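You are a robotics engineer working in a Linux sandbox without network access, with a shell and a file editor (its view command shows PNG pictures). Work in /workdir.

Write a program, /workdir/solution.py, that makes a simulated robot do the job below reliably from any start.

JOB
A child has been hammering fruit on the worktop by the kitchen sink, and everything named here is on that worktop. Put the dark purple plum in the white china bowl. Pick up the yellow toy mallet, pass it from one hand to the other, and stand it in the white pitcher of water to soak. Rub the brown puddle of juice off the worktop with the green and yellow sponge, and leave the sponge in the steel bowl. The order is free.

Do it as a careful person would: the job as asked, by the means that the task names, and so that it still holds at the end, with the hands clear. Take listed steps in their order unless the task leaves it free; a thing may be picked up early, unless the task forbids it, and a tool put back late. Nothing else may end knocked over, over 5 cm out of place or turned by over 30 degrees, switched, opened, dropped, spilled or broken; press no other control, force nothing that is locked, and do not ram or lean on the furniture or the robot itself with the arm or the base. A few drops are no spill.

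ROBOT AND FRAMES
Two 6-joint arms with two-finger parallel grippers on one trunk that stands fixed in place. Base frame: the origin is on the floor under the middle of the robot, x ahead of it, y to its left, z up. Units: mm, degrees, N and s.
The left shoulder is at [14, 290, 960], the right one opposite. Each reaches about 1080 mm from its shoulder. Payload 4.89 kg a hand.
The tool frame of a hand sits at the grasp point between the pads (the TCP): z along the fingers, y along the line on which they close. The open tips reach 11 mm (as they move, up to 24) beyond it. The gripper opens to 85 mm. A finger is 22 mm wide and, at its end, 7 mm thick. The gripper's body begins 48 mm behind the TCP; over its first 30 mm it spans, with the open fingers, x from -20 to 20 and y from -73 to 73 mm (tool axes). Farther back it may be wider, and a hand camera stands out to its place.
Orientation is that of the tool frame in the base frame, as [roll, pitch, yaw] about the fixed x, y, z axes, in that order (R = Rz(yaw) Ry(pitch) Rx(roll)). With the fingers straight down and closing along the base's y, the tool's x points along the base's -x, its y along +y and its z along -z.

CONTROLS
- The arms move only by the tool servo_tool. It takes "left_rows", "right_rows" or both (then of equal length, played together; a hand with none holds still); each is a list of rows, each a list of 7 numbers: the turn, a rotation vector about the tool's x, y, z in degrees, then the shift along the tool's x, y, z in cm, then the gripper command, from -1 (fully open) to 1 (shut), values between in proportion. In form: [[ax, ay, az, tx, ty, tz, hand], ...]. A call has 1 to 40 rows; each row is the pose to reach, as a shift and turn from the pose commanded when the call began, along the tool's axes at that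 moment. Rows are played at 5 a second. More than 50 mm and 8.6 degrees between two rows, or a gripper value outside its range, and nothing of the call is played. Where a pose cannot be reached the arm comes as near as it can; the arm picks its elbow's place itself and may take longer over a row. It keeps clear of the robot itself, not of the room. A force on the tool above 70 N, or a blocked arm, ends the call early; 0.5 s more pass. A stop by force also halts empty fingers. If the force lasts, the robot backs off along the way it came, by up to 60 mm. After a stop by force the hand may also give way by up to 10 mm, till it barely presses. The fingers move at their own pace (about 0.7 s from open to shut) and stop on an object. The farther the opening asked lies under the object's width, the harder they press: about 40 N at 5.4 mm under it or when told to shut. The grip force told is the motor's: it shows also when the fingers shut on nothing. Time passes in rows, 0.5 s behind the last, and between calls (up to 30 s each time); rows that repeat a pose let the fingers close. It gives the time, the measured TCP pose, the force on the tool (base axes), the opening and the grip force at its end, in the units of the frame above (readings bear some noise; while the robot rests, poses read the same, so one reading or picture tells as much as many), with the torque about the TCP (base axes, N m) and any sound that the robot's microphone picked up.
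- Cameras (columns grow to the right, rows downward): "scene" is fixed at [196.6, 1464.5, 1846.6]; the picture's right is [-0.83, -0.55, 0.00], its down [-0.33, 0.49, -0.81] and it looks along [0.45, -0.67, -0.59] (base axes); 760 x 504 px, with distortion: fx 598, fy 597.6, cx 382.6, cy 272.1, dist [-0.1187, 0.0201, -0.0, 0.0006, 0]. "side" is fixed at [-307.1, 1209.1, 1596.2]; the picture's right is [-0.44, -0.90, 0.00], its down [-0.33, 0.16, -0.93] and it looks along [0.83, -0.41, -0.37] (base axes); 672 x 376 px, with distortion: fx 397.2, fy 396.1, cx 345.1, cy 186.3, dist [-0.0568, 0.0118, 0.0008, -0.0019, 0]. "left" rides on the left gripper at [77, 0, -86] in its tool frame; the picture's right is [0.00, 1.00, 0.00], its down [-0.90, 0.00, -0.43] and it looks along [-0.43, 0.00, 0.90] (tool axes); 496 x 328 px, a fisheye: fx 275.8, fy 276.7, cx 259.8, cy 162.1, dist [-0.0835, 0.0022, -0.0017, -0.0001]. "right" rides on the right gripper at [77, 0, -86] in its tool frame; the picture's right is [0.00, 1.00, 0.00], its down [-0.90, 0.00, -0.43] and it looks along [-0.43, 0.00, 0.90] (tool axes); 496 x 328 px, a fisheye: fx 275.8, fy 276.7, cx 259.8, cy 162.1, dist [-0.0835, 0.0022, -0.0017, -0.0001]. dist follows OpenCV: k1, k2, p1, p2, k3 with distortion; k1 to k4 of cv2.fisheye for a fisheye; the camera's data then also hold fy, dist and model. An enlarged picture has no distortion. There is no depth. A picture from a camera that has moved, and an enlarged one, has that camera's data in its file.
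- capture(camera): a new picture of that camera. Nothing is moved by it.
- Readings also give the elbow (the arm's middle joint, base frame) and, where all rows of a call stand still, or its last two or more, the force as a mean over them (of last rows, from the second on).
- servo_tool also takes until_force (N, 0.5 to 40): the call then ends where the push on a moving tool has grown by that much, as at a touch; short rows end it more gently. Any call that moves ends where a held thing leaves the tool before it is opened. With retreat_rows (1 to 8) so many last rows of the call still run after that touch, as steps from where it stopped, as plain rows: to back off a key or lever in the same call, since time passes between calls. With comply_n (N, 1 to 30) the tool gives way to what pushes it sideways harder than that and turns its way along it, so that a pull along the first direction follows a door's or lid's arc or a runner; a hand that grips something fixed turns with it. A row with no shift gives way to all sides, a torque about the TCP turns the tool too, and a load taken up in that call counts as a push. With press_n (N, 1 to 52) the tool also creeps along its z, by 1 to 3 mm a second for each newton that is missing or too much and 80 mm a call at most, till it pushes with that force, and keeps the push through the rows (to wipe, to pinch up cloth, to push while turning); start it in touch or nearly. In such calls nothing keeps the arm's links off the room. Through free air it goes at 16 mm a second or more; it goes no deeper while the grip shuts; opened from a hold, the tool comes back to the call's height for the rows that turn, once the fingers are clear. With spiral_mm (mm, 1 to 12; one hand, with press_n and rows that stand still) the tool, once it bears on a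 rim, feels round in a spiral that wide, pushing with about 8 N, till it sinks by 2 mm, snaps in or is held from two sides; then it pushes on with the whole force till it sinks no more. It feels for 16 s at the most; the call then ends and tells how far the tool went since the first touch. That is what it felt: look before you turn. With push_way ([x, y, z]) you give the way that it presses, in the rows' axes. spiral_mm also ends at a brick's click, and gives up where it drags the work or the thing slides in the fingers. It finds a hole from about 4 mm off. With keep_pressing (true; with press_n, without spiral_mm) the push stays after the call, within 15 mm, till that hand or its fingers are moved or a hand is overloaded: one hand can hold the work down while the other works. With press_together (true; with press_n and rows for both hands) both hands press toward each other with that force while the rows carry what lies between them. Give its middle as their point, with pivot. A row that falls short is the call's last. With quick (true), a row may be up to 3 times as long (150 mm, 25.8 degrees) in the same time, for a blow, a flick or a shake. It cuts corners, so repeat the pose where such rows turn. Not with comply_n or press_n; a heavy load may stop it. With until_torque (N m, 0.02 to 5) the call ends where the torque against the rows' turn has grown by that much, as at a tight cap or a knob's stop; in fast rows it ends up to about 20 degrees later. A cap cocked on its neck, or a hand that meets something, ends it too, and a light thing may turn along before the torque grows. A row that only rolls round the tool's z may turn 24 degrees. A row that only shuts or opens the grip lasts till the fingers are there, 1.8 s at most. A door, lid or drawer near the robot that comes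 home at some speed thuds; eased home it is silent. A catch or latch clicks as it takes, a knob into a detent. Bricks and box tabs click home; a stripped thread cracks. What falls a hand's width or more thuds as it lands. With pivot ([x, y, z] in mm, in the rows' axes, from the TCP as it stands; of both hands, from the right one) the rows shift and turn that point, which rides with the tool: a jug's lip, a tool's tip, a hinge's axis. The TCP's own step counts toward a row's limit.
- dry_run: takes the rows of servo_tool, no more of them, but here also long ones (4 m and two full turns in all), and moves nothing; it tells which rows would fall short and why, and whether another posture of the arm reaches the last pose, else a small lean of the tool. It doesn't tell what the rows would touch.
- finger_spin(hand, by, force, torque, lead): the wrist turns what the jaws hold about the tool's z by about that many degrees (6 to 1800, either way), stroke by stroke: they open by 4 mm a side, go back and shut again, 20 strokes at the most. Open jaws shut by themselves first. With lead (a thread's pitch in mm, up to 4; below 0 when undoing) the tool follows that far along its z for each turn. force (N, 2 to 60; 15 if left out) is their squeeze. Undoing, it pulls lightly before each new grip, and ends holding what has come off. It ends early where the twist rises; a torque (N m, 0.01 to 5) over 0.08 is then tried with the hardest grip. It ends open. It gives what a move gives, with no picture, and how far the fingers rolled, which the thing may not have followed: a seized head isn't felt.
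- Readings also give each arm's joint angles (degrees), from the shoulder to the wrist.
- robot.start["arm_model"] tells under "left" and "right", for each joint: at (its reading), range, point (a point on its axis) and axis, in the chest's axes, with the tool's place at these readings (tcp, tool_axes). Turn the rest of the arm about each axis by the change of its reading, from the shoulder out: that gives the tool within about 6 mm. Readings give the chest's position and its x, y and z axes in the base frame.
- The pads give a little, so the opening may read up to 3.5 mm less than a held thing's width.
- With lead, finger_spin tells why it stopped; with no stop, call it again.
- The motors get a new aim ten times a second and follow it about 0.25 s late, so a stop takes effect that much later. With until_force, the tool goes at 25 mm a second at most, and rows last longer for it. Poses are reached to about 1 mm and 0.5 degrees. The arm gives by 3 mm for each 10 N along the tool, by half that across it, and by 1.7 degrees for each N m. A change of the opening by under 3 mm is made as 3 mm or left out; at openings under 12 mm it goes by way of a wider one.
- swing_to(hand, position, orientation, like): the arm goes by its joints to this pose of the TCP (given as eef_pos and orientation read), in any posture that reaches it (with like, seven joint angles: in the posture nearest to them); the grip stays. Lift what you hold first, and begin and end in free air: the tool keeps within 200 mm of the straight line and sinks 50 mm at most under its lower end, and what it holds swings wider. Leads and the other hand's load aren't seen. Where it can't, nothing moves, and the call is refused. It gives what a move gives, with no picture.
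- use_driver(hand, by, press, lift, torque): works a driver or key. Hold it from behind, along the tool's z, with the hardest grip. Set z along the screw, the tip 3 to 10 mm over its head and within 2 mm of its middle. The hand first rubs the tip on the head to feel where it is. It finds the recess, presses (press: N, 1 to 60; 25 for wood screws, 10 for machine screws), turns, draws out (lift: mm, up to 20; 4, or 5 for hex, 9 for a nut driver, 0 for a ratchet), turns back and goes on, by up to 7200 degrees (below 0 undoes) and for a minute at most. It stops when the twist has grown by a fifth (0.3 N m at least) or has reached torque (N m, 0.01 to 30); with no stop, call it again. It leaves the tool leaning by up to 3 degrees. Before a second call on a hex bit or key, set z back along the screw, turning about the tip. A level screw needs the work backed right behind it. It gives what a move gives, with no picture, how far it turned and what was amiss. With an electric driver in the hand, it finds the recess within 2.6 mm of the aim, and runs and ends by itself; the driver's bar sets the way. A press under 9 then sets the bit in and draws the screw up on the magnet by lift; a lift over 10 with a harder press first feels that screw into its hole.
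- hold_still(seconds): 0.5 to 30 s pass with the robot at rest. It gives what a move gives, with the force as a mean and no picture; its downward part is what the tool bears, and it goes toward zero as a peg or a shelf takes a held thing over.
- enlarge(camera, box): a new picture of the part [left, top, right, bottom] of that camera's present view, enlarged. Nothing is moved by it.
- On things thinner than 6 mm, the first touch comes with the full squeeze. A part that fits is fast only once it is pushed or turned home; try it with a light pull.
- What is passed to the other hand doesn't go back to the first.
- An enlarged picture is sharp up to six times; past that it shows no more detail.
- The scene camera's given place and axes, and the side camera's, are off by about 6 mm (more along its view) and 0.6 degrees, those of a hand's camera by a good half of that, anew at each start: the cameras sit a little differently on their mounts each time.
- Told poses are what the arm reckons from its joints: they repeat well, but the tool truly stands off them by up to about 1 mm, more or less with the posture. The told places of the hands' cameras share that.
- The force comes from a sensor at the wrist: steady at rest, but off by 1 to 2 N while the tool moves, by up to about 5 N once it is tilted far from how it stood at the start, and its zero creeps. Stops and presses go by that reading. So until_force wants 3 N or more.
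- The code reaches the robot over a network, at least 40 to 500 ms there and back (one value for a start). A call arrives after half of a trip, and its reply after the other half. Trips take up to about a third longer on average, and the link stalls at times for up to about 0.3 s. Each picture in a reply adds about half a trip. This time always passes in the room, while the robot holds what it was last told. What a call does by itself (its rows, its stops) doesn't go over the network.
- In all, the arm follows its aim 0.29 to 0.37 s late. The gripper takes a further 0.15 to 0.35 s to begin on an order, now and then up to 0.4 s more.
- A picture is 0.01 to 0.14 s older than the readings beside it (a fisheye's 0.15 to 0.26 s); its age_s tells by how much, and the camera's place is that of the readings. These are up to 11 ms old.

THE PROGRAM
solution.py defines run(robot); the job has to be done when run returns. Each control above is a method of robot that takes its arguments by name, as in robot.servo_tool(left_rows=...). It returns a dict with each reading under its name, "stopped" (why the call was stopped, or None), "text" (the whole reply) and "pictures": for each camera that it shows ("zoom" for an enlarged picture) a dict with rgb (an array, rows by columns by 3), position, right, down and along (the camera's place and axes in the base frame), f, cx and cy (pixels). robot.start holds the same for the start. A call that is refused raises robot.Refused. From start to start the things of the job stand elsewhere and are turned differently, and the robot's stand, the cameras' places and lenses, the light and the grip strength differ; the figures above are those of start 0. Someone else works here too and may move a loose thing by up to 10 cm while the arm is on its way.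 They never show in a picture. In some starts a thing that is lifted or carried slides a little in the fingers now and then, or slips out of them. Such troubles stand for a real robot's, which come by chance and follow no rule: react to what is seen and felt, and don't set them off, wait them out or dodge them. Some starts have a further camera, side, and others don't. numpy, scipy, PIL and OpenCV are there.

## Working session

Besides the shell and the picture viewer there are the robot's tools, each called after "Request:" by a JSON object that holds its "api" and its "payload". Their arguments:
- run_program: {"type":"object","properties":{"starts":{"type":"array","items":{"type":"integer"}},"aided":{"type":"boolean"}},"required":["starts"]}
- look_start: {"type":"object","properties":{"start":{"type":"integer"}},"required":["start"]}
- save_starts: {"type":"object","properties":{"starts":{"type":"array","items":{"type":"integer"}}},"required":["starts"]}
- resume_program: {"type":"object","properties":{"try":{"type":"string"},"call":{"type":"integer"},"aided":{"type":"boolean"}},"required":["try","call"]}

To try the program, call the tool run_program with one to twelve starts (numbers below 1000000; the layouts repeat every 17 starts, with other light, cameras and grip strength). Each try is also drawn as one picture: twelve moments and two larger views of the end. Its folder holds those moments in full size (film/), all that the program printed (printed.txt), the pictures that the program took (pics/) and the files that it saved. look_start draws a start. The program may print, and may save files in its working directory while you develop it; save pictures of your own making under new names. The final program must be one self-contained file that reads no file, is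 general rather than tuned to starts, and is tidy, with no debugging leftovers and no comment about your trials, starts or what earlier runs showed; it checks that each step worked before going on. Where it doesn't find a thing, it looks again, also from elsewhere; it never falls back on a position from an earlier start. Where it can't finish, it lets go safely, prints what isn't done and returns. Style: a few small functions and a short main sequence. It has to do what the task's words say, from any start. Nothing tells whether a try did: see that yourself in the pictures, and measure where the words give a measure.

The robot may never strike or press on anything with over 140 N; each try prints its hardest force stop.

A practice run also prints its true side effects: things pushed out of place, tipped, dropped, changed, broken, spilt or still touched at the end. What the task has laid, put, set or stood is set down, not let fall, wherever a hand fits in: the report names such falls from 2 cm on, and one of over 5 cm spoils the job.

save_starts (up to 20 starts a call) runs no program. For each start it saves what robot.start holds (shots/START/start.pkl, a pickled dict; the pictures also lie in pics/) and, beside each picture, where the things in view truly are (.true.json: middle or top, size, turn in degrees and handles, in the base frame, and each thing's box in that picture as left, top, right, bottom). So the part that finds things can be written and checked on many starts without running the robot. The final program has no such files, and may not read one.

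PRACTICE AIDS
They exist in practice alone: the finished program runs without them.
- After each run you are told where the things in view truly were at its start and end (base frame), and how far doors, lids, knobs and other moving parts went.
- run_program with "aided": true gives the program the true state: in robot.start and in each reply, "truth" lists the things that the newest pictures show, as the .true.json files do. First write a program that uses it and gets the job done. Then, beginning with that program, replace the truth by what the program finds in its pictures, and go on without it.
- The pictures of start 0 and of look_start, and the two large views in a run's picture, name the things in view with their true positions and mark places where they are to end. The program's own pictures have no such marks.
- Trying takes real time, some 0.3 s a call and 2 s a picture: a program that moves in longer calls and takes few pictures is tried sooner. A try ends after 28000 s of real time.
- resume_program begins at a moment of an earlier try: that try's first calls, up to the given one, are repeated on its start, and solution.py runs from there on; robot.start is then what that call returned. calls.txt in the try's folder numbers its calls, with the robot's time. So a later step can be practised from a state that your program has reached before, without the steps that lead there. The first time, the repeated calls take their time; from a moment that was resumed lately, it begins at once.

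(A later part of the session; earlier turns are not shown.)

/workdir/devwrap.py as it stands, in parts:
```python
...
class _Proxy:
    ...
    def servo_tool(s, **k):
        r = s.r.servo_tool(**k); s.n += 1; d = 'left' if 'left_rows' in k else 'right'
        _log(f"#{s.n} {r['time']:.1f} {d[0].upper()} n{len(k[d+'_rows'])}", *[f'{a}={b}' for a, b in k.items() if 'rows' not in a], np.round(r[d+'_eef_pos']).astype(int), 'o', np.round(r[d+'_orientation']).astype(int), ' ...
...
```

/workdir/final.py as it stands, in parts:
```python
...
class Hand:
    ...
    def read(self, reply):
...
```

View /workdir/runs/015_start62/film.png

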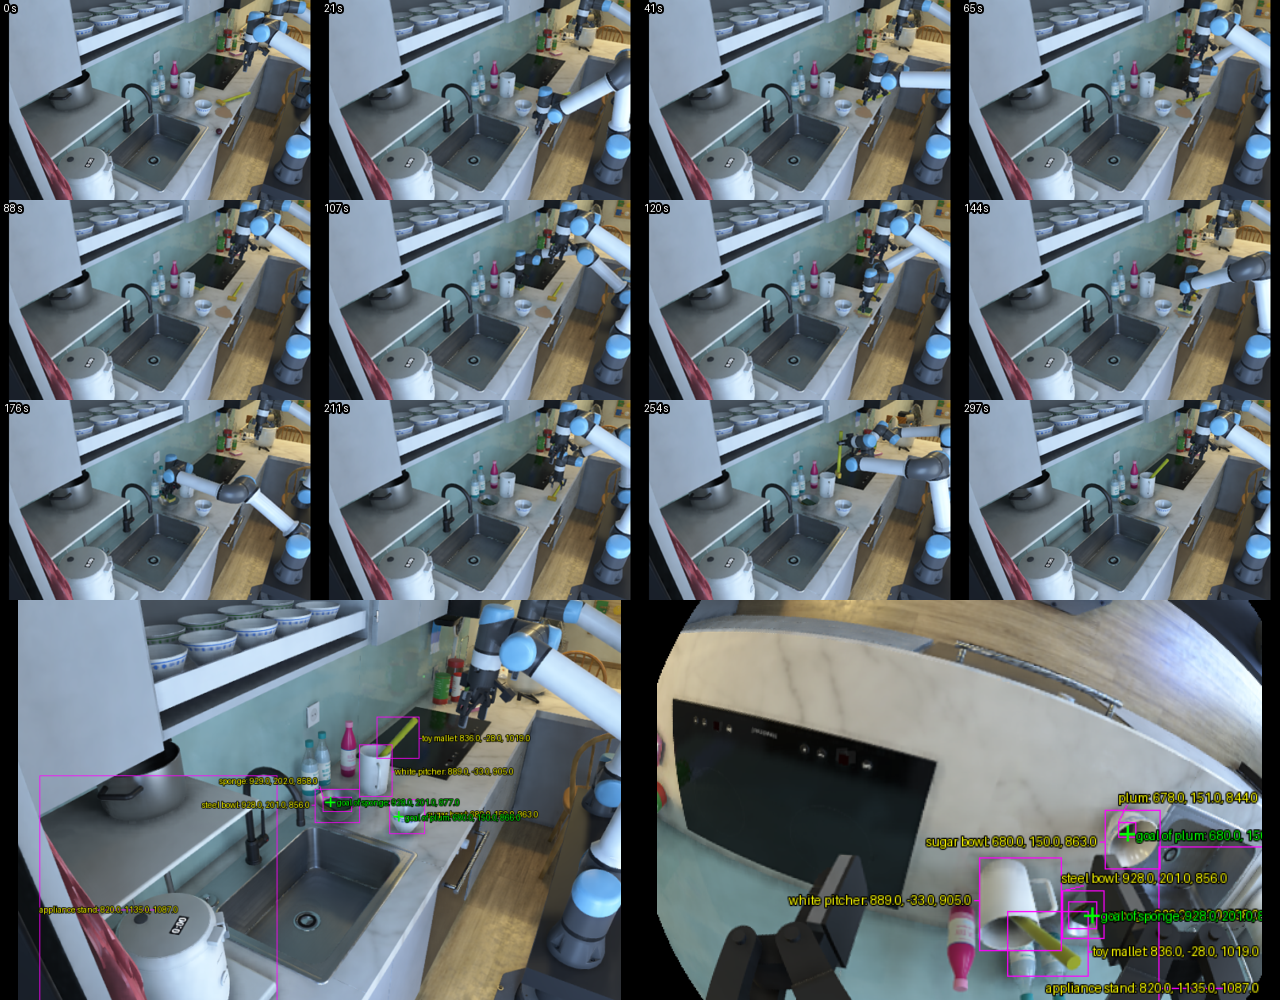

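Request:
{"api": "run_program", "payload": {"starts": [71,74,80,68,69,72,76,78,82,84,75,77], "aided": true}}

```text
start 71: the program ran to its end; ended at 265 s after 118 calls; force stops 0; side effects: none; picture: runs/016_start71/film.png
truly, at the start (base frame, mm): plum middle [518.0, 167.0, 840.0], turned -139.0 degrees; sugar bowl middle [698.0, 11.0, 863.0], turned 101.0 degrees; toy mallet middle [609.0, -220.0, 832.0], turned -62.0 degrees; white pitcher middle [891.0, -55.0, 905.0], turned -15.0 degrees; appliance stand middle [820.0, 1085.0, 1087.0], turned -90.0 degrees; sponge middle [931.0, -235.0, 836.0]; steel bowl middle [923.0, 133.0, 856.0], turned 16.0 degrees
truly, at the end (base frame, mm): plum middle [687.0, 4.0, 844.0], turned -176.0 degrees; sugar bowl middle [698.0, 11.0, 863.0], turned 102.0 degrees; toy mallet middle [858.0, -17.0, 1022.0], turned 108.0 degrees; white pitcher middle [891.0, -55.0, 905.0], turned -15.0 degrees; appliance stand middle [820.0, 1085.0, 1087.0], turned -90.0 degrees; sponge middle [927.0, 131.0, 858.0]; steel bowl middle [923.0, 133.0, 856.0], turned 16.0 degrees
truly, parts that move: dishwasher program dial turns from 0 (shut) to 240 (open) degrees: 0 at the start, 0 to 0 on the way, 0 at the end; hob left ring key slides from 0 (shut) to 2 (open) mm: -0 at the start, -0 to -0 on the way, -0 at the end; hob left minus key slides from 0 (shut) to 2 (open) mm: -0 at the start, -0 to -0 on the way, -0 at the end; dishwasher door turns from 0 (shut) to 88 (open) degrees: -0 at the start, -0 to -0 on the way, -0 at the end; tap lever turns from 0 (shut) to 40 (open) degrees: 0 at the start, 0 to 0 on the way, 0 at the end; tap spout turns from 0 (shut) to 60 (open) degrees: 0 at the start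, 0 to 0 on the way, 0 at the end; hob left plus key slides from 0 (shut) to 2 (open) mm: -0 at the start, -0 to -0 on the way, -0 at the end; dishwasher power button slides from 0 (shut) to 2 (open) mm: -0 at the start, -0 to -0 on the way, -0 at the end

start 74: the program ran to its end; ended at 275 s after 115 calls; force stops 0; side effects: none; picture: runs/016_start74/film.png
truly, at the start (base frame, mm): plum middle [647.0, -10.0, 840.0], turned 112.0 degrees; sugar bowl middle [682.0, 123.0, 863.0], turned -95.0 degrees; toy mallet middle [585.0, -219.0, 832.0], turned 78.0 degrees; white pitcher middle [931.0, -75.0, 905.0], turned 88.0 degrees; appliance stand middle [820.0, 1085.0, 1087.0], turned -90.0 degrees; sponge middle [914.0, -213.0, 836.0]; steel bowl middle [890.0, 130.0, 856.0], turned -90.0 degrees
truly, at the end (base frame, mm): plum middle [680.0, 136.0, 844.0], turned 16.0 degrees; sugar bowl middle [682.0, 123.0, 863.0], turned -96.0 degrees; toy mallet middle [879.0, -9.0, 1021.0], turned 103.0 degrees; white pitcher middle [931.0, -75.0, 905.0], turned 88.0 degrees; appliance stand middle [820.0, 1085.0, 1087.0], turned -90.0 degrees; sponge middle [894.0, 131.0, 858.0]; steel bowl middle [890.0, 130.0, 856.0], turned -90.0 degrees
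truly, parts that move: dishwasher program dial turns from 0 (shut) to 240 (open) degrees: 0 at the start, 0 to 0 on the way, 0 at the end; hob left ring key slides from 0 (shut) to 2 (open) mm: -0 at the start, -0 to -0 on the way, -0 at the end; hob left minus key slides from 0 (shut) to 2 (open) mm: -0 at the start, -0 to -0 on the way, -0 at the end; hob left plus key slides from 0 (shut) to 2 (open) mm: -0 at the start, -0 to -0 on the way, -0 at the end; dishwasher door turns from 0 (shut) to 88 (open) degrees: -0 at the start, -0 to -0 on the way, -0 at the end; tap lever turns from 0 (shut) to 40 (open) degrees: 0 at the start, 0 to 0 on the way, 0 at the end; tap spout turns from 0 (shut) to 60 (open) degrees: 0 at the start, 0 to 0 on the way, 0 at the end; dishwasher power button slides from 0 (shut) to 2 (open) mm: -0 at the start, -0 to -0 on the way, -0 at the end

start 80: the program ran to its end; ended at 365 s after 154 calls; force stops 0; side effects: plum broken; picture: runs/016_start80/film.png
truly, at the start (base frame, mm): plum middle [558.0, 290.0, 840.0], turned 30.0 degrees; sugar bowl middle [681.0, 197.0, 863.0], turned 158.0 degrees; toy mallet middle [590.0, -177.0, 832.0], turned -56.0 degrees; white pitcher middle [842.0, -12.0, 905.0], turned -99.0 degrees; appliance stand middle [820.0, 1135.0, 1087.0], turned -90.0 degrees; sponge middle [909.0, -177.0, 836.0]; steel bowl middle [890.0, 180.0, 856.0], turned -90.0 degrees
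truly, at the end (base frame, mm): plum middle [682.0, 199.0, 844.0], turned 18.0 degrees; sugar bowl middle [681.0, 197.0, 863.0], turned 159.0 degrees; toy mallet middle [783.0, -8.0, 1025.0], turned -96.0 degrees; white pitcher middle [842.0, -12.0, 905.0], turned -99.0 degrees; appliance stand middle [820.0, 1135.0, 1087.0], turned -90.0 degrees; sponge middle [891.0, 179.0, 858.0]; steel bowl middle [890.0, 180.0, 856.0], turned -90.0 degrees
truly, parts that move: dishwasher program dial turns from 0 (shut) to 240 (open) degrees: 0 at the start, 0 to 0 on the way, 0 at the end; sink cupboard right door turns from 0 (shut) to 100 (open) degrees: 0 at the start, 0 to 0 on the way, 0 at the end; hob left ring key slides from 0 (shut) to 2 (open) mm: -0 at the start, -0 to -0 on the way, -0 at the end; hob left minus key slides from 0 (shut) to 2 (open) mm: -0 at the start, -0 to -0 on the way, -0 at the end; hob left plus key slides from 0 (shut) to 2 (open) mm: -0 at the start, -0 to -0 on the way, -0 at the end; dishwasher door turns from 0 (shut) to 88 (open) degrees: -0 at the start, -0 to -0 on the way, -0 at the end; tap lever turns from 0 (shut) to 40 (open) degrees: 0 at the start, 0 to 0 on the way, 0 at the end; tap spout turns from 0 (shut) to 60 (open) degrees: 0 at the start, 0 to 0 on the way, 0 at the end
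trouble: stopped in row 3 (left hand): the held thing left the tool; the commanded pose is now the measured one
trouble: the left hand lost what it held

start 68: the program ran to its end; ended at 319 s after 134 calls; force stops 0; side effects: none; picture: runs/016_start68/film.png
truly, at the start (base frame, mm): plum middle [555.0, 375.0, 840.0], turned -40.0 degrees; sugar bowl middle [665.0, 170.0, 863.0], turned 96.0 degrees; toy mallet middle [585.0, -138.0, 832.0], turned -117.0 degrees; white pitcher middle [855.0, -20.0, 905.0], turned 107.0 degrees; appliance stand middle [820.0, 1135.0, 1087.0], turned -90.0 degrees; sponge middle [808.0, -215.0, 836.0]; steel bowl middle [941.0, 200.0, 856.0], turned 89.0 degrees
truly, at the end (base frame, mm): plum middle [654.0, 172.0, 843.0], turned -80.0 degrees; sugar bowl middle [667.0, 172.0, 863.0], turned 94.0 degrees; toy mallet middle [796.0, 44.0, 1020.0], turned 79.0 degrees; white pitcher middle [855.0, -21.0, 905.0], turned 107.0 degrees; appliance stand middle [820.0, 1135.0, 1087.0], turned -90.0 degrees; sponge middle [946.0, 200.0, 858.0]; steel bowl middle [941.0, 200.0, 856.0], turned 89.0 degrees
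truly, parts that move: tap spout turns from 0 (shut) to 60 (open) degrees: 0 at the start, 0 to 0 on the way, 0 at the end; sink cupboard right door turns from 0 (shut) to 100 (open) degrees: 0 at the start, 0 to 0 on the way, 0 at the end; dishwasher program dial turns from 0 (shut) to 240 (open) degrees: 0 at the start, 0 to 0 on the way, 0 at the end; hob left ring key slides from 0 (shut) to 2 (open) mm: -0 at the start, -0 to -0 on the way, -0 at the end; hob left minus key slides from 0 (shut) to 2 (open) mm: -0 at the start, -0 to -0 on the way, -0 at the end; hob left plus key slides from 0 (shut) to 2 (open) mm: -0 at the start, -0 to -0 on the way, -0 at the end; dishwasher door turns from 0 (shut) to 88 (open) degrees: -0 at the start, -0 to -0 on the way, -0 at the end; tap lever turns from 0 (shut) to 40 (open) degrees: 0 at the start, 0 to 0 on the way, 0 at the end

start 69: the program ran to its end; ended at 305 s after 132 calls; force stops 0; side effects: none; picture: runs/016_start69/film.png
truly, at the start (base frame, mm): plum middle [546.0, 145.0, 840.0], turned 101.0 degrees; sugar bowl middle [668.0, 176.0, 863.0], turned -93.0 degrees; toy mallet middle [597.0, -211.0, 832.0], turned -12.0 degrees; white pitcher middle [831.0, -16.0, 905.0], turned -57.0 degrees; appliance stand middle [820.0, 1135.0, 1087.0], turned -90.0 degrees; sponge middle [909.0, -192.0, 836.0]; steel bowl middle [934.0, 198.0, 856.0], turned 172.0 degrees
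truly, at the end (base frame, mm): plum middle [669.0, 178.0, 844.0], turned 78.0 degrees; sugar bowl middle [668.0, 176.0, 863.0], turned -94.0 degrees; toy mallet middle [790.0, 5.0, 1020.0], turned 74.0 degrees; white pitcher middle [831.0, -16.0, 905.0], turned -57.0 degrees; appliance stand middle [820.0, 1135.0, 1087.0], turned -90.0 degrees; sponge middle [938.0, 198.0, 858.0]; steel bowl middle [934.0, 198.0, 856.0], turned 172.0 degrees
truly, parts that move: dishwasher program dial turns from 0 (shut) to 240 (open) degrees: 0 at the start, 0 to 0 on the way, 0 at the end; hob left ring key slides from 0 (shut) to 2 (open) mm: -0 at the start, -0 to -0 on the way, -0 at the end; hob left minus key slides from 0 (shut) to 2 (open) mm: -0 at the start, -0 to -0 on the way, -0 at the end; hob left plus key slides from 0 (shut) to 2 (open) mm: -0 at the start, -0 to -0 on the way, -0 at the end; dishwasher door turns from 0 (shut) to 88 (open) degrees: -0 at the start, -0 to -0 on the way, -0 at the end; tap lever turns from 0 (shut) to 40 (open) degrees: 0 at the start, 0 to 0 on the way, 0 at the end; tap spout turns from 0 (shut) to 60 (open) degrees: 0 at the start, 0 to 0 on the way, 0 at the end; dishwasher power button slides from 0 (shut) to 2 (open) mm: -0 at the start, -0 to -0 on the way, -0 at the end

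start 72: the program ran to its end; ended at 307 s after 135 calls; force stops 0; side effects: none; picture: runs/016_start72/film.png
truly, at the start (base frame, mm): plum middle [678.0, 18.0, 840.0], turned 4.0 degrees; sugar bowl middle [680.0, 150.0, 863.0], turned -102.0 degrees; toy mallet middle [594.0, -89.0, 832.0], turned -88.0 degrees; white pitcher middle [857.0, -27.0, 905.0], turned 62.0 degrees; appliance stand middle [820.0, 1135.0, 1087.0], turned -90.0 degrees; sponge middle [906.0, -190.0, 836.0]; steel bowl middle [849.0, 195.0, 856.0], turned -177.0 degrees
truly, at the end (base frame, mm): plum middle [682.0, 146.0, 844.0], turned -76.0 degrees; sugar bowl middle [680.0, 150.0, 863.0], turned -102.0 degrees; toy mallet middle [814.0, 33.0, 1020.0], turned 79.0 degrees; white pitcher middle [857.0, -27.0, 905.0], turned 62.0 degrees; appliance stand middle [820.0, 1135.0, 1087.0], turned -90.0 degrees; sponge middle [853.0, 191.0, 859.0]; steel bowl middle [850.0, 194.0, 856.0], turned -177.0 degrees
truly, parts that move: dishwasher program dial turns from 0 (shut) to 240 (open) degrees: 0 at the start, 0 to 0 on the way, 0 at the end; hob left ring key slides from 0 (shut) to 2 (open) mm: -0 at the start, -0 to -0 on the way, -0 at the end; hob left minus key slides from 0 (shut) to 2 (open) mm: -0 at the start, -0 to -0 on the way, -0 at the end; hob left plus key slides from 0 (shut) to 2 (open) mm: -0 at the start, -0 to -0 on the way, -0 at the end; dishwasher door turns from 0 (shut) to 88 (open) degrees: -0 at the start, -0 to -0 on the way, -0 at the end; tap spout turns from 0 (shut) to 60 (open) degrees: 0 at the start, 0 to 0 on the way, 0 at the end; tap lever turns from 0 (shut) to 40 (open) degrees: 0 at the start, 0 to 0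 on the way, 0 at the end; dishwasher power button slides from 0 (shut) to 2 (open) mm: -0 at the start, -0 to -0 on the way, -0 at the end

start 76: the program ran to its end; ended at 306 s after 130 calls; force stops 0; side effects: none; picture: runs/016_start76/film.png
truly, at the start (base frame, mm): plum middle [506.0, 281.0, 840.0], turned 154.0 degrees; sugar bowl middle [675.0, 187.0, 863.0], turned 96.0 degrees; toy mallet middle [557.0, -228.0, 832.0], turned -29.0 degrees; white pitcher middle [734.0, -25.0, 905.0], turned 162.0 degrees; appliance stand middle [820.0, 1135.0, 1087.0], turned -90.0 degrees; sponge middle [845.0, -179.0, 836.0]; steel bowl middle [867.0, 195.0, 856.0], turned 175.0 degrees
truly, at the end (base frame, mm): plum middle [673.0, 186.0, 844.0], turned 135.0 degrees; sugar bowl middle [675.0, 187.0, 863.0], turned 95.0 degrees; toy mallet middle [663.0, 26.0, 1020.0], turned 76.0 degrees; white pitcher middle [734.0, -25.0, 905.0], turned 162.0 degrees; appliance stand middle [820.0, 1135.0, 1087.0], turned -90.0 degrees; sponge middle [868.0, 196.0, 859.0]; steel bowl middle [867.0, 195.0, 856.0], turned 175.0 degrees
truly, parts that move: dishwasher program dial turns from 0 (shut) to 240 (open) degrees: 0 at the start, 0 to 0 on the way, 0 at the end; dishwasher power button slides from 0 (shut) to 2 (open) mm: -0 at the start, -0 to -0 on the way, -0 at the end; sink cupboard right door turns from 0 (shut) to 100 (open) degrees: 0 at the start, 0 to 0 on the way, 0 at the end; hob left ring key slides from 0 (shut) to 2 (open) mm: -0 at the start, -0 to -0 on the way, -0 at the end; hob left minus key slides from 0 (shut) to 2 (open) mm: -0 at the start, -0 to -0 on the way, -0 at the end; hob left plus key slides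 from 0 (shut) to 2 (open) mm: -0 at the start, -0 to -0 on the way, -0 at the end; dishwasher door turns from 0 (shut) to 88 (open) degrees: -0 at the start, -0 to -0 on the way, -0 at the end; tap spout turns from 0 (shut) to 60 (open) degrees: 0 at the start, 0 to 0 on the way, 0 at the end

start 78: the program ran to its end; ended at 340 s after 148 calls; force stops 0; side effects: none; picture: runs/016_start78/film.png
truly, at the start (base frame, mm): plum middle [556.0, 370.0, 840.0], turned -65.0 degrees; sugar bowl middle [680.0, 200.0, 863.0], turned -102.0 degrees; toy mallet middle [562.0, -183.0, 832.0], turned 18.0 degrees; white pitcher middle [861.0, 45.0, 905.0], turned -5.0 degrees; appliance stand middle [820.0, 1185.0, 1087.0], turned -90.0 degrees; sponge middle [800.0, -98.0, 836.0]; steel bowl middle [890.0, 230.0, 856.0], turned -90.0 degrees
truly, at the end (base frame, mm): plum middle [680.0, 198.0, 844.0], turned -77.0 degrees; sugar bowl middle [680.0, 200.0, 863.0], turned -102.0 degrees; toy mallet middle [827.0, 79.0, 1020.0], turned 81.0 degrees; white pitcher middle [861.0, 45.0, 905.0], turned -5.0 degrees; appliance stand middle [820.0, 1185.0, 1087.0], turned -90.0 degrees; sponge middle [891.0, 226.0, 859.0]; steel bowl middle [890.0, 230.0, 856.0], turned -90.0 degrees
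truly, parts that move: dishwasher program dial turns from 0 (shut) to 240 (open) degrees: 0 at the start, 0 to 0 on the way, 0 at the end; sink cupboard right door turns from 0 (shut) to 100 (open) degrees: 0 at the start, 0 to 0 on the way, 0 at the end; hob left ring key slides from 0 (shut) to 2 (open) mm: -0 at the start, -0 to -0 on the way, -0 at the end; hob left minus key slides from 0 (shut) to 2 (open) mm: -0 at the start, -0 to -0 on the way, -0 at the end; hob left plus key slides from 0 (shut) to 2 (open) mm: -0 at the start, -0 to -0 on the way, -0 at the end; dishwasher door turns from 0 (shut) to 88 (open) degrees: -0 at the start, -0 to -0 on the way, -0 at the end; tap lever turns from 0 (shut) to 40 (open) degrees: 0 at the start, 0 to 0 on the way, 0 at the end; tap spout turns from 0 (shut) to 60 (open) degrees: 0 at the start, 0 to 0 on the way, 0 at the end
trouble: the right hand lost what it held
trouble: the right hand lost what it held

start 82: the program ran to its end; ended at 276 s after 116 calls; force stops 0; side effects: none; picture: runs/016_start82/film.png
truly, at the start (base frame, mm): plum middle [573.0, 173.0, 840.0], turned 106.0 degrees; sugar bowl middle [725.0, 146.0, 863.0], turned -63.0 degrees; toy mallet middle [601.0, -365.0, 832.0], turned -25.0 degrees; white pitcher middle [838.0, -89.0, 905.0], turned 31.0 degrees; appliance stand middle [870.0, 1085.0, 1087.0], turned -90.0 degrees; sponge middle [761.0, -248.0, 836.0]; steel bowl middle [907.0, 150.0, 856.0], turned 1.0 degrees
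truly, at the end (base frame, mm): plum middle [721.0, 145.0, 844.0], turned 83.0 degrees; sugar bowl middle [725.0, 146.0, 863.0], turned -63.0 degrees; toy mallet middle [806.0, -32.0, 1020.0], turned 75.0 degrees; white pitcher middle [838.0, -89.0, 905.0], turned 31.0 degrees; appliance stand middle [870.0, 1085.0, 1087.0], turned -90.0 degrees; sponge middle [911.0, 147.0, 859.0]; steel bowl middle [907.0, 150.0, 856.0], turned 1.0 degrees
truly, parts that move: dishwasher program dial turns from 0 (shut) to 240 (open) degrees: 0 at the start, 0 to 0 on the way, 0 at the end; dishwasher start button slides from 0 (shut) to 2 (open) mm: -0 at the start, -0 to -0 on the way, -0 at the end; hob left ring key slides from 0 (shut) to 2 (open) mm: -0 at the start, -0 to -0 on the way, -0 at the end; hob left minus key slides from 0 (shut) to 2 (open) mm: -0 at the start, -0 to -0 on the way, -0 at the end; hob left plus key slides from 0 (shut) to 2 (open) mm: -0 at the start, -0 to -0 on the way, -0 at the end; dishwasher door turns from 0 (shut) to 88 (open) degrees: -0 at the start, -0 to -0 on the way, -0 at the end; tap spout turns from 0 (shut) to 60 (open) degrees: 0 at the start, 0 to 0 on the way, 0 at the end; tap lever turns from 0 (shut) to 40 (open) degrees: 0 at the start, 0 to 0 on the way, 0 at the end

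start 84: the program ran to its end; ended at 336 s after 151 calls; force stops 0; side effects: none; picture: runs/016_start84/film.png
truly, at the start (base frame, mm): plum middle [590.0, 253.0, 840.0], turned 5.0 degrees; sugar bowl middle [730.0, 100.0, 863.0], turned -102.0 degrees; toy mallet middle [602.0, -242.0, 832.0], turned 15.0 degrees; white pitcher middle [880.0, -87.0, 905.0], turned 26.0 degrees; appliance stand middle [870.0, 1085.0, 1087.0], turned -90.0 degrees; sponge middle [907.0, -227.0, 836.0]; steel bowl middle [986.0, 109.0, 856.0], turned 83.0 degrees
truly, at the end (base frame, mm): plum middle [730.0, 100.0, 844.0], turned -25.0 degrees; sugar bowl middle [730.0, 100.0, 863.0], turned -102.0 degrees; toy mallet middle [850.0, -31.0, 1019.0], turned 80.0 degrees; white pitcher middle [880.0, -87.0, 905.0], turned 26.0 degrees; appliance stand middle [870.0, 1085.0, 1087.0], turned -90.0 degrees; sponge middle [992.0, 108.0, 858.0]; steel bowl middle [986.0, 109.0, 856.0], turned 83.0 degrees
truly, parts that move: dishwasher program dial turns from 0 (shut) to 240 (open) degrees: 0 at the start, 0 to 0 on the way, 0 at the end; sink cupboard right door turns from 0 (shut) to 100 (open) degrees: 0 at the start, 0 to 0 on the way, 0 at the end; hob left ring key slides from 0 (shut) to 2 (open) mm: -0 at the start, -0 to -0 on the way, -0 at the end; hob left minus key slides from 0 (shut) to 2 (open) mm: -0 at the start, -0 to -0 on the way, -0 at the end; dishwasher door turns from 0 (shut) to 88 (open) degrees: -0 at the start, -0 to -0 on the way, -0 at the end; hob left plus key slides from 0 (shut) to 2 (open) mm: -0 at the start, -0 to -0 on the way, -0 at the end; tap lever turns from 0 (shut) to 40 (open) degrees: 0 at the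 start, 0 to 0 on the way, 0 at the end; tap spout turns from 0 (shut) to 60 (open) degrees: 0 at the start, 0 to 0 on the way, 0 at the end
trouble: a thing is not where it was

start 75: the program ran to its end; ended at 250 s after 114 calls; force stops 0; side effects: none; picture: runs/016_start75/film.png
truly, at the start (base frame, mm): plum middle [518.0, 482.0, 840.0], turned -35.0 degrees; sugar bowl middle [649.0, 244.0, 863.0], turned 159.0 degrees; toy mallet middle [596.0, -102.0, 832.0], turned -98.0 degrees; white pitcher middle [842.0, 9.0, 905.0], turned -25.0 degrees; appliance stand middle [820.0, 1185.0, 1087.0], turned -90.0 degrees; sponge middle [914.0, -162.0, 836.0]; steel bowl middle [890.0, 230.0, 856.0], turned -90.0 degrees
truly, at the end (base frame, mm): plum middle [644.0, 233.0, 843.0], turned -47.0 degrees; sugar bowl middle [649.0, 244.0, 863.0], turned 159.0 degrees; toy mallet middle [807.0, 38.0, 1020.0], turned 71.0 degrees; white pitcher middle [842.0, 9.0, 905.0], turned -25.0 degrees; appliance stand middle [820.0, 1185.0, 1087.0], turned -90.0 degrees; sponge middle [894.0, 228.0, 858.0]; steel bowl middle [890.0, 230.0, 856.0], turned -90.0 degrees
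truly, parts that move: dishwasher program dial turns from 0 (shut) to 240 (open) degrees: 0 at the start, 0 to 0 on the way, 0 at the end; sink cupboard right door turns from 0 (shut) to 100 (open) degrees: 0 at the start, 0 to 0 on the way, 0 at the end; hob left ring key slides from 0 (shut) to 2 (open) mm: -0 at the start, -0 to -0 on the way, -0 at the end; hob left minus key slides from 0 (shut) to 2 (open) mm: -0 at the start, -0 to -0 on the way, -0 at the end; hob left plus key slides from 0 (shut) to 2 (open) mm: -0 at the start, -0 to -0 on the way, -0 at the end; dishwasher door turns from 0 (shut) to 88 (open) degrees: -0 at the start, -0 to -0 on the way, -0 at the end; tap lever turns from 0 (shut) to 40 (open) degrees: 0 at the start, 0 to 0 on the way, 0 at the end; tap spout turns from 0 (shut) to 60 (open) degrees: 0 at the start, 0 to 0 on the way, 0 at the end

start 77: the program ran to its end; ended at 266 s after 116 calls; force stops 0; side effects: none; picture: runs/016_start77/film.png
truly, at the start (base frame, mm): plum middle [472.0, 462.0, 840.0], turned -68.0 degrees; sugar bowl middle [654.0, 195.0, 863.0], turned -39.0 degrees; toy mallet middle [602.0, -220.0, 832.0], turned -1.0 degrees; white pitcher middle [832.0, -20.0, 905.0], turned 83.0 degrees; appliance stand middle [770.0, 1185.0, 1087.0], turned -90.0 degrees; sponge middle [825.0, -165.0, 836.0]; steel bowl middle [842.0, 254.0, 856.0], turned 91.0 degrees
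truly, at the end (base frame, mm): plum middle [656.0, 193.0, 844.0], turned -85.0 degrees; sugar bowl middle [654.0, 195.0, 863.0], turned -40.0 degrees; toy mallet middle [780.0, 40.0, 1020.0], turned 70.0 degrees; white pitcher middle [832.0, -20.0, 905.0], turned 83.0 degrees; appliance stand middle [770.0, 1185.0, 1087.0], turned -90.0 degrees; sponge middle [843.0, 254.0, 858.0]; steel bowl middle [842.0, 254.0, 856.0], turned 91.0 degrees
truly, parts that move: dishwasher program dial turns from 0 (shut) to 240 (open) degrees: 0 at the start, 0 to 0 on the way, 0 at the end; sink cupboard right door turns from 0 (shut) to 100 (open) degrees: 0 at the start, 0 to 0 on the way, 0 at the end; hob left ring key slides from 0 (shut) to 2 (open) mm: -0 at the start, -0 to -0 on the way, -0 at the end; hob left minus key slides from 0 (shut) to 2 (open) mm: -0 at the start, -0 to -0 on the way, -0 at the end; hob left plus key slides from 0 (shut) to 2 (open) mm: -0 at the start, -0 to -0 on the way, -0 at the end; dishwasher door turns from 0 (shut) to 88 (open) degrees: -0 at the start, -0 to -0 on the way, -0 at the end; tap lever turns from 0 (shut) to 40 (open) degrees: 0 at the start, 0 to 0 on the way, 0 at the end; tap spout turns from 0 (shut) to 60 (open) degrees: 0 at the start, 0 to 0 on the way, 0 at the end
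```

```bash
cd /workdir; sed -n 12,75p runs/016_start80/log.txt | sed "s/, 'r bowl.*//" | cut -c1-170; ls runs/016_start80; cat runs/016_start80/printed.txt | head
```

```text
#5 9.6 L n12 [ 480  259 1050] o [180   5 162] F [-0.5  0.5 -0.2] gap 70.3 gf 0.1  
#6 11.7 L n6 [ 565  294 1050] o [-180    0  180] F [ 0.4  0.9 -0.7] gap 70.3 gf 0.0  
  #7 pic 2 left {'plum': [558.0, 290.0, 840.0]
     see_plum (array([559., 291., 840.]), 0)
#8 14.5 L n8 [558 291 895] o [180   0 180] F [-0.2  0.4  0.4] gap 70.3 gf 0.0  
  #9 pic 3 left {'plum': [558.0, 290.0, 840.0]
     see_plum (array([560., 291., 840.]), 0)
#10 16.3 L n3 [560 291 888] o [180   0 180] F [-0.1  0.4  0.3] gap 70.3 gf 0.0  
#11 19.1 L n4 until_force=4 [561 291 850] o [180   0 180] F [ 0.5  0.6 -0.3] gap 70.3 gf 0.0  
#12 21.1 L n3 [560 291 850] o [-180    0  180] F [0.7 0.6 0.6] gap 39.5 gf 2.2  
#13 23.1 L n3 [560 291 850] o [-180    0  180] F [ 1.   0.4 -0.2] gap 70.0 gf 0.1  
#14 26.0 L n3 [561 291 850] o [-180    0  180] F [ 0.7  0.4 -0.2] gap 37.4 gf 0.1 stopped in row 3 (left hand): the held thing left the tool; the commanded pose is now th
!!! TROUBLE stopped in row 3 (left hand): the held thing left the tool; the commanded pose is now the measured one
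#15 27.8 L n3 [561 291 850] o [-180    0  180] F [ 0.3  0.6 -0.3] gap 70.3 gf 0.1  
#16 29.8 L n3 [561 291 850] o [-180    0  180] F [ 0.7  0.6 -0.2] gap 36.4 gf 1.6  
#17 31.7 L n3 [561 291 850] o [-180    0  180] F [ 0.8  0.7 -0.3] gap 70.0 gf 0.0  
#18 33.7 L n3 [561 291 850] o [-180    0  180] F [0.7 0.6 0.4] gap 35.7 gf 3.9  
#19 36.4 L n9 [ 561  291 1050] o [-180    0  180] F [ 0.3  0.8 -0.7] gap 35.7 gf 4.2  
#20 38.8 L n8 [ 686  198 1050] o [-180    0  160] F [-0.4  0.5 -0.4] gap 35.7 gf 3.8  
  #21 pic 4 left {'plum': [683.0, 199.0, 1039.0]
     see_rim china bowl [684. 198. 906.]
#22 41.3 L n6 [684 198 951] o [180   0 160] F [ 0.2  0.6 -0.3] gap 35.7 gf 3.7  
  #23 pic 5 left {'plum': [681.0, 199.0, 940.0]
     see_rim china bowl [684. 196. 906.]
#24 46.0 L n5 until_force=3 [684 198 878] o [-180    0  160] F [-0.3  0.8 -0.8] gap 35.7 gf 3.9  
#25 48.0 L n3 [684 198 878] o [-180    0  160] F [-0.5  0.2 -0.4] gap 44.8 gf 0.0  
#26 50.4 L n8 [ 683  198 1050] o [-180    0  160] F [ 0.8  0.6 -0.6] gap 44.8 gf 0.0  
  #27 pic 6 left {'plum': [682.0, 199.0, 844.0]
     see_rim china bowl [684. 198. 906.]
     area_in 796
#28 53.8 L n10 [ 480  259 1050] o [180   5 162] F [ 0.4  0.1 -0.3] gap 84.7 gf 0.0  
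#29 57.1 L n12 [ 480  260 1310] o [180   5 162] F [-0.1  1.1 -0.8] gap 84.7 gf 0.1  
  #30 pic 7 left {'plum': [682.0, 199.0, 844.0]
  #31 pic 8 right {'plum': [682.0, 199.0, 844.0]
     see_rim pitcher [848. -38. 990.]
     see_handle -6
     see_rim china bowl [686. 198. 906.]
     see_rim steel bowl [892. 176. 891.]
     see_juice [(14184, array([486., -40.]), array([618., 112.]))]
     see_mallet (array([714.1, -98.6, 834. ]), array([0.9, 0.5, 0. ]))
  #32 pic 9 left {'plum': [682.0, 199.0, 844.0]
  #33 pic 10 right {'plum': [682.0, 199.0, 844.0]
     see_rim pitcher [848. -36. 990.]
     see_handle -6
     see_rim china bowl [686. 198. 906.]
     see_rim steel bowl [892. 176. 891.]
     see_juice [(14176, array([486., -40.]), array([618., 112.]))]
     see_mallet (array([713.9, -98.6, 834. ]), array([0.9, 0.5, 0. ]))
  #34 pic 11 left {'plum': [682.0, 199.0, 844.0]
  #35 pic 12 right {'plum': [682.0, 199.0, 844.0]
     see_rim pitcher [848. -38. 990.]
     see_handle -6
     see_rim china bowl [686. 196. 906.]
     see_rim steel bowl [892. 176. 891.]
     see_juice [(14168, array([486., -40.]), array([618., 112.]))]
     see_sponge (array([ 910. , -180.6,  852. ]), 144.09027481079102)
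#36 66.6 R n12 [ 480 -260 1050] o [ 180    5 -162] F [0.2 0.  0.5] gap 78.4 gf 0.1  
#37 73.4 R n30 [ 909 -181 1050] o [-173   -5  -36] F [-0.2  0.1  0.3] gap 78.4 gf 0.0  
  #38 pic 13 right {'plum': [682.0, 199.0, 844.0]
     see_sponge (array([ 909.1, -172.6,  852. ]), 144.68878555297852)
#39 76.3 R n8 [ 910 -173  895] o [180   0 -35] F [-0.3  0.   0.1] gap 78.4 gf 0.0  
  #40 pic 14 right {'plum': [682.0, 199.0, 844.0]
     see_sponge (array([ 910. , -172.2,  852. ]), 144.46232223510742)
#41 78.2 R n3 [ 910 -172  888] o [180   0 -35] F [0.1 0.1 0.2] gap 78.4 gf 0.0  
calls.txt
film
film.png
log.txt
pics
pics.pkl
printed.txt
solution.py
trouble: stopped in row 3 (left hand): the held thing left the tool; the commanded pose is now the measured one
trouble: the left hand lost what it held
```

```bash
cd /workdir && python3 - <<'E'
import glob,re
for run in sorted(glob.glob('runs/01[06]_*')+glob.glob('runs/00[78]_*')):
    try: L=open(run+'/log.txt').read().split('\n')
    except: continue
    g=[(float(m[1]),float(m[2]),'STOP' if 'held thing' in l else '', '*' if ' n3 ' in l else '') for l in L if (m:=re.search(r' L n.*gap ([\d.]+) gf ([\d.]+)',l)) and 32<float(m[1])<43 and not (33<float(m[1])<35.2 and float(m[2])<.6)]
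    print(run[5:],' '.join(f'{d}{a}/{b}{c}' for a,b,c,d in g[:8]))
E
grep -n -B3 -A22 'lost what' runs/016_start80/log.txt | sed "s/'plum.*'mallet/'mallet/" | cut -c1-190
```

```text
007_start2 
008_start2 
010_start23 *38.9/1.3 38.9/1.6 38.9/1.2
010_start25 *40.4/6.1 40.4/6.5 40.4/6.4 40.4/6.6 40.4/6.4
010_start26 *40.8/4.3 40.8/4.3 40.8/3.7 40.8/4.4 40.8/4.4
010_start33 *40.3/4.7 40.3/4.0 40.3/4.6 40.3/4.4 40.3/4.3
016_start68 *40.4/4.3 40.4/4.4 40.4/4.2 40.4/4.3 40.4/4.1
016_start69 *40.7/6.1 40.7/5.1 40.7/5.4 40.7/4.5 40.7/5.5
016_start71 *39.2/1.7 *38.5/3.4 38.5/3.3 38.5/3.5 38.5/3.8 38.5/3.3
016_start72 *38.8/1.6 *38.1/3.5 38.1/3.0 38.1/3.8 38.1/2.8 38.1/3.8
016_start74 *40.9/4.4 40.9/4.1 40.9/3.7 40.9/4.2 40.9/3.7
016_start75 *40.7/4.5 40.7/5.2 40.7/4.3 40.7/4.2 40.7/4.6
016_start76 *40.8/6.2 40.8/5.4 40.8/5.8 40.8/5.2 40.8/5.3
016_start77 *40.7/3.9 40.7/4.2 40.7/4.1 40.7/3.7 40.7/4.4
016_start78 *40.0/4.0 40.0/3.9 40.0/4.3 40.0/4.2 40.0/3.0
016_start80 *39.5/2.2 *37.4/0.1STOP *36.4/1.6 *35.7/3.9 35.7/4.2 35.7/3.8 35.7/3.7 35.7/3.9
016_start82 *40.8/4.8 40.8/4.9 40.8/5.0 40.8/4.7 40.8/5.1
016_start84 *40.7/3.6 40.7/3.7 40.7/3.0 40.7/2.6 40.7/3.1
153-#100 233.8 R n3 [ 590 -100 1120] o [ 150   90 -180] F [-2.8 -1.5  0.3] gap 70.0 gf 0.0  
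154-#101 236.1 R n7 [ 477 -164 1119] o [146  90 176] F [-3.  -1.1  0.7] gap 70.0 gf 0.0  
155-#102 237.7 L n9 [ 701   -2 1279] o [-180   72  146] F [ 3.8 -1.3 -2.7] gap 14.0 gf 0.1 stopped in row 5 (left hand): the held thing left the tool; the commanded pose is now the measured 
156:!!! TROUBLE the left hand lost what it held
157-#103 239.7 L n6 [ 626   48 1279] o [-180   72  146] F [ 3.9 -1.3 -2.2] gap 14.0 gf 0.0  
158-#104 243.9 L n17 [ 480  260 1050] o [180   5 162] F [-0.3 -0.3 -0.1] gap 85.0 gf 0.1  
159-#105 247.2 L n12 [ 480  261 1309] o [-180    5  162] F [-0.2  0.2 -0.1] gap 85.0 gf 0.0  
160-#106 252.2 R n21 [ 480 -260 1310] o [-180    5 -162] F [-0.1 -0.4  0.2] gap 85.0 gf 0.1  
161-  #107 pic 28 left {'mallet': [782.0, -274.0, 838.0], 'itcher': [842.0, -12.0, 905.0], 'sponge': [891.0, 179.0, 858.0], 'l bowl': [890.0, 180.0, 856.0]}
162-  #108 pic 29 right {'mallet': [782.0, -274.0, 838.0], 'itcher': [842.0, -12.0, 905.0], 'sponge': [891.0, 179.0, 858.0], 'l bowl': [890.0, 180.0, 856.0]}
163-     see_rim pitcher [846. -38. 990.]
164-     see_handle -6
165-     see_rim china bowl [686. 198. 906.]
166-     see_rim steel bowl [892. 176. 891.]
167-     see_juice []
168-#109 258.0 R n15 [ 753 -198 1166] o [ 180   46 -121] F [-1.1 -0.4  0.4] gap 85.0 gf 0.0  
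169-  #110 pic 30 right {'mallet': [782.0, -274.0, 838.0], 'itcher': [842.0, -12.0, 905.0], 'sponge': [891.0, 179.0, 858.0], 'l bowl': [890.0, 180.0, 856.0]}
170-     see_rim pitcher [844. -34. 990.]
171-     area_in 0
172-#111 262.5 R n15 [ 480 -260 1050] o [ 180    5 -162] F [-0.4  0.1  0.1] gap 85.0 gf 0.0  
173-#112 265.7 R n12 [ 481 -259 1309] o [-180    5 -162] F [ 0.1 -0.4 -0.2] gap 85.0 gf 0.0  
174-  #113 pic 31 left {'mallet': [782.0, -274.0, 838.0], 'itcher': [842.0, -12.0, 905.0], 'sponge': [891.0, 179.0, 858.0], 'l bowl': [890.0, 180.0, 856.0]}
175-  #114 pic 32 right {'mallet': [782.0, -274.0, 838.0], 'itcher': [842.0, -12.0, 905.0], 'sponge': [891.0, 179.0, 858.0], 'l bowl': [890.0, 180.0, 856.0]}
176-     see_rim pitcher [848. -38. 990.]
177-     see_handle -6
178-     see_rim china bowl [686. 198. 906.]
```

```bash
cd /workdir && sed -n 8,22p runs/016_start80/calls.txt | cut -c1-160; cat > solution.py <<'E'
def run(robot):
    r = robot.hold_still(seconds=0.5)
    print(r['left_finger_gap'], r['left_gripper_force'], [t for t in r.get('truth', []) if t['name'] == 'plum'])
E
```

```text
8 14.5 s servo_tool
9 14.7 s capture
10 16.3 s servo_tool
11 19.1 s servo_tool
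12 21.1 s servo_tool
13 23.1 s servo_tool
14 26.0 s servo_tool
15 27.8 s servo_tool
16 29.8 s servo_tool
17 31.7 s servo_tool
18 33.7 s servo_tool
19 36.4 s servo_tool
20 38.8 s servo_tool
21 39.0 s capture
22 41.3 s servo_tool
```

Request:
{"api": "resume_program", "payload": {"try": "016_start80", "call": 13, "aided": true}}

```text
start 80: the program ran to its end; ended at 24 s after 1 calls; force stops 0; side effects: none; picture: runs/017_start80/film.png
truly, at the start (base frame, mm): plum middle [558.0, 290.0, 840.0], turned 30.0 degrees; sugar bowl middle [681.0, 197.0, 863.0], turned 158.0 degrees; toy mallet middle [590.0, -177.0, 832.0], turned -56.0 degrees; white pitcher middle [842.0, -12.0, 905.0], turned -99.0 degrees; appliance stand middle [820.0, 1135.0, 1087.0], turned -90.0 degrees; sponge middle [909.0, -177.0, 836.0]; steel bowl middle [890.0, 180.0, 856.0], turned -90.0 degrees
truly, at the end (base frame, mm): plum middle [558.0, 291.0, 840.0], turned 31.0 degrees; sugar bowl middle [681.0, 197.0, 863.0], turned 158.0 degrees; toy mallet middle [590.0, -177.0, 832.0], turned -56.0 degrees; white pitcher middle [842.0, -12.0, 905.0], turned -99.0 degrees; appliance stand middle [820.0, 1135.0, 1087.0], turned -90.0 degrees; sponge middle [909.0, -177.0, 836.0]; steel bowl middle [890.0, 180.0, 856.0], turned -90.0 degrees; dishwasher program dial middle [498.0, -45.0, 697.0], turned to 0.0 degrees (shut 0.0, open 240.0); sink cupboard right door middle [519.0, 413.0, 422.0], turned to 0.0 degrees (shut 0.0, open 100.0)
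truly, parts that move: dishwasher program dial turns from 0 (shut) to 240 (open) degrees: 0 at the start, 0 to 0 on the way, 0 at the end; sink cupboard right door turns from 0 (shut) to 100 (open) degrees: 0 at the start, 0 to 0 on the way, 0 at the end
70.0 0.1 [{'name': 'plum', 'centre': [558.0, 291.0, 840.0], 'size': [42.0, 42.0, 39.0], 'yaw': 31.0, 'tilt': 0, 'foot_top_z': [820.0, 859.0]}]
```

Request:
{"api": "resume_program", "payload": {"try": "016_start80", "call": 15, "aided": true}}

```text
start 80: the program ran to its end; ended at 29 s after 1 calls; force stops 0; side effects: plum broken; picture: runs/018_start80/film.png
truly, at the start (base frame, mm): plum middle [558.0, 290.0, 840.0], turned 30.0 degrees; sugar bowl middle [681.0, 197.0, 863.0], turned 158.0 degrees; toy mallet middle [590.0, -177.0, 832.0], turned -56.0 degrees; white pitcher middle [842.0, -12.0, 905.0], turned -99.0 degrees; appliance stand middle [820.0, 1135.0, 1087.0], turned -90.0 degrees; sponge middle [909.0, -177.0, 836.0]; steel bowl middle [890.0, 180.0, 856.0], turned -90.0 degrees
truly, at the end (base frame, mm): plum middle [558.0, 291.0, 840.0], turned 32.0 degrees; sugar bowl middle [681.0, 197.0, 863.0], turned 158.0 degrees; toy mallet middle [590.0, -177.0, 832.0], turned -56.0 degrees; white pitcher middle [842.0, -12.0, 905.0], turned -99.0 degrees; appliance stand middle [820.0, 1135.0, 1087.0], turned -90.0 degrees; sponge middle [909.0, -177.0, 836.0]; steel bowl middle [890.0, 180.0, 856.0], turned -90.0 degrees; dishwasher program dial middle [498.0, -45.0, 697.0], turned to 0.0 degrees (shut 0.0, open 240.0); sink cupboard right door middle [519.0, 413.0, 422.0], turned to 0.0 degrees (shut 0.0, open 100.0)
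truly, parts that move: dishwasher program dial turns from 0 (shut) to 240 (open) degrees: 0 at the start, 0 to 0 on the way, 0 at the end; sink cupboard right door turns from 0 (shut) to 100 (open) degrees: 0 at the start, 0 to 0 on the way, 0 at the end
70.3 0.0 [{'name': 'plum', 'centre': [558.0, 291.0, 840.0], 'size': [42.0, 42.0, 39.0], 'yaw': 32.0, 'tilt': 0, 'foot_top_z': [820.0, 859.0]}]
```

```bash
cd /workdir && cat > solution.py <<'E'
def run(robot):
    def f(*os):
        r = robot.servo_tool(left_rows=[[0]*6+[1-o/42.5] for o in os])
        print(os[-1], 't %.1f'%r['time'], r['left_finger_gap'], r['left_gripper_force'], r['left_ft_force'], (r['stopped'] or '')[:60])
    for o in (51.5, 48.3, 45.1, 41.9, 38.7): f(o,o,o)
    for o in (50.5, 47.3, 44.1, 40.9, 37.7): f(o,o,o)
    for o in (52.5, 49.3, 46.1, 42.9, 39.7): f(o,o,o)
    f(70,70,70); f(38.7,38.7,38.7)
    for o in (51.5, 45.1, 41.9, 38.7): f(o,o,o)
E
```

```text
(no output)
```

Request:
{"api": "resume_program", "payload": {"try": "016_start80", "call": 11, "aided": true}}

```text
start 80: the program ran to its end; ended at 54 s after 21 calls; force stops 0; side effects: plum broken; picture: runs/019_start80/film.png
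truly, at the start (base frame, mm): plum middle [558.0, 290.0, 840.0], turned 30.0 degrees; sugar bowl middle [681.0, 197.0, 863.0], turned 158.0 degrees; toy mallet middle [590.0, -177.0, 832.0], turned -56.0 degrees; white pitcher middle [842.0, -12.0, 905.0], turned -99.0 degrees; appliance stand middle [820.0, 1135.0, 1087.0], turned -90.0 degrees; sponge middle [909.0, -177.0, 836.0]; steel bowl middle [890.0, 180.0, 856.0], turned -90.0 degrees
truly, at the end (base frame, mm): plum middle [558.0, 291.0, 840.0], turned 31.0 degrees; sugar bowl middle [681.0, 197.0, 863.0], turned 158.0 degrees; toy mallet middle [590.0, -177.0, 832.0], turned -56.0 degrees; white pitcher middle [842.0, -12.0, 905.0], turned -99.0 degrees; appliance stand middle [820.0, 1135.0, 1087.0], turned -90.0 degrees; sponge middle [909.0, -177.0, 836.0]; steel bowl middle [890.0, 180.0, 856.0], turned -90.0 degrees; dishwasher program dial middle [498.0, -45.0, 697.0], turned to 0.0 degrees (shut 0.0, open 240.0); sink cupboard right door middle [519.0, 413.0, 422.0], turned to 0.0 degrees (shut 0.0, open 100.0)
truly, parts that move: dishwasher program dial turns from 0 (shut) to 240 (open) degrees: 0 at the start, 0 to 0 on the way, 0 at the end; sink cupboard right door turns from 0 (shut) to 100 (open) degrees: 0 at the start, 0 to 0 on the way, 0 at the end
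51.5 t 20.9 51.1 0.1 [0.8, 0.0, -0.6] 
48.3 t 22.3 48.3 0.0 [0.7, 0.2, -0.7] 
45.1 t 24.4 45.1 0.1 [0.8, 0.1, -0.6] 
41.9 t 25.8 42.3 0.1 [0.7, 0.0, -0.6] 
38.7 t 27.2 39.5 3.5 [0.5, 0.2, 0.0] 
50.5 t 29.1 51.1 0.0 [0.8, 0.2, -0.6] 
47.3 t 30.5 47.2 0.1 [0.7, 0.4, -0.6] 
44.1 t 31.9 44.1 0.1 [0.7, 0.5, -0.6] 
40.9 t 33.4 41.3 0.2 [0.8, 0.4, -0.6] 
37.7 t 35.5 38.5 0.2 [0.8, 0.7, -0.2] stopped in row 3 (left hand): the held thing left the tool; 
52.5 t 37.3 52.5 0.2 [1.0, 0.7, -0.3] 
49.3 t 38.7 49.3 0.0 [1.0, 0.7, -0.1] 
46.1 t 40.1 46.5 0.1 [1.1, 0.6, -0.3] 
42.9 t 41.6 43.0 0.0 [1.1, 0.5, -0.2] 
39.7 t 43.0 40.2 0.1 [0.8, 0.9, -0.2] 
70 t 45.0 70.3 0.2 [1.0, 0.9, -0.1] 
38.7 t 47.1 39.2 0.0 [0.9, 0.7, -0.1] 
51.5 t 48.7 51.1 0.1 [1.0, 0.9, -0.1] 
45.1 t 50.5 45.1 0.0 [1.0, 0.8, -0.2] 
41.9 t 52.0 42.3 0.0 [1.1, 0.7, 0.0] 
38.7 t 54.0 39.2 0.1 [1.0, 0.6, -0.2]
```

```bash
cd /workdir && cat > solution.py <<'E'
def run(robot):
    def f(*os):
        r = robot.servo_tool(left_rows=[[0]*6+[1-o/42.5] for o in os])
        h = robot.hold_still(seconds=.5)
        return os[-1], r['left_finger_gap'], r['left_gripper_force'], h['left_finger_gap'], h['left_gripper_force'], (r['stopped'] or '')[30:60]
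    for o in (41.5, 40.8, 40.1, 39.4, 40.8, 39.4, 38.7, 40.1, 38.7, 38.2, 40.1):
        robot.servo_tool(left_rows=[[0]*6+[1-(o+4)/42.5]]*2)
        print(*f(o,o,o))
E
python3 - <<'E'
import glob,re,ast
rows=[]
for run in sorted(glob.glob('/workdir/runs/01[0456]_*')):
    L=open(run+'/log.txt').read().split('\n')
    for l in L:
        m=re.search(r' L n3 \[(.*?)\] o \[(.*?)\].*gap ([\d.]+) gf ([\d.]+)',l)
        if m and 32<float(m[3])<43:
            s=int(run.split('start')[1]); py=[-40,101,-157,-139,4,108,112,-35,154,-68,-65,74,30,110,106,-154,5][s%17]
            hy=int(m[2].split()[2])-180
            rows.append(((py-hy)%180,s%17,s,float(m[3]),float(m[4]),round(float(m[3])+.25*float(m[4]),1))); break
for r in sorted(rows): print(*r,end=' | ')
E
```

```text
5 16 33 40.3 4.7 41.5 | 5 16 50 40.5 3.9 41.5 | 5 16 67 39.6 9.6 42.0 | 5 16 84 40.7 3.6 41.6 | 23 2 53 39.9 5.9 41.4 | 26 15 66 40.0 7.2 41.8 | 30 12 63 38.8 3.1 39.6 | 30 12 80 39.5 2.2 40.0 | 41 3 54 38.4 2.8 39.1 | 41 3 71 39.2 1.7 39.6 | 52 6 74 40.9 4.4 42.0 | 74 11 62 39.7 5.6 41.1 | 82 6 23 38.9 1.3 39.2 | 82 6 40 38.8 1.3 39.1 | 82 6 57 38.4 2.4 39.0 | 101 1 35 40.8 5.8 42.2 | 101 1 69 40.7 6.1 42.2 | 106 14 48 40.8 6.3 42.4 | 106 14 65 40.3 7.0 42.0 | 106 14 82 40.8 4.8 42.0 | 108 5 56 40.3 6.9 42.0 | 110 13 64 40.0 7.7 41.9 | 112 9 26 40.8 4.3 41.9 | 112 9 60 40.0 7.0 41.8 | 112 9 77 40.7 3.9 41.7 | 115 10 44 40.5 3.9 41.5 | 115 10 78 40.0 4.0 41.0 | 124 4 38 39.6 2.3 40.2 | 124 4 72 38.8 1.6 39.2 | 140 0 34 39.5 7.1 41.3 | 140 0 68 40.4 4.3 41.5 | 145 7 58 40.0 6.9 41.7 | 145 7 75 40.7 4.5 41.8 | 154 8 25 40.4 6.1 41.9 | 154 8 42 41.2 4.6 42.4 | 154 8 76 40.8 6.2 42.3 | 
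```

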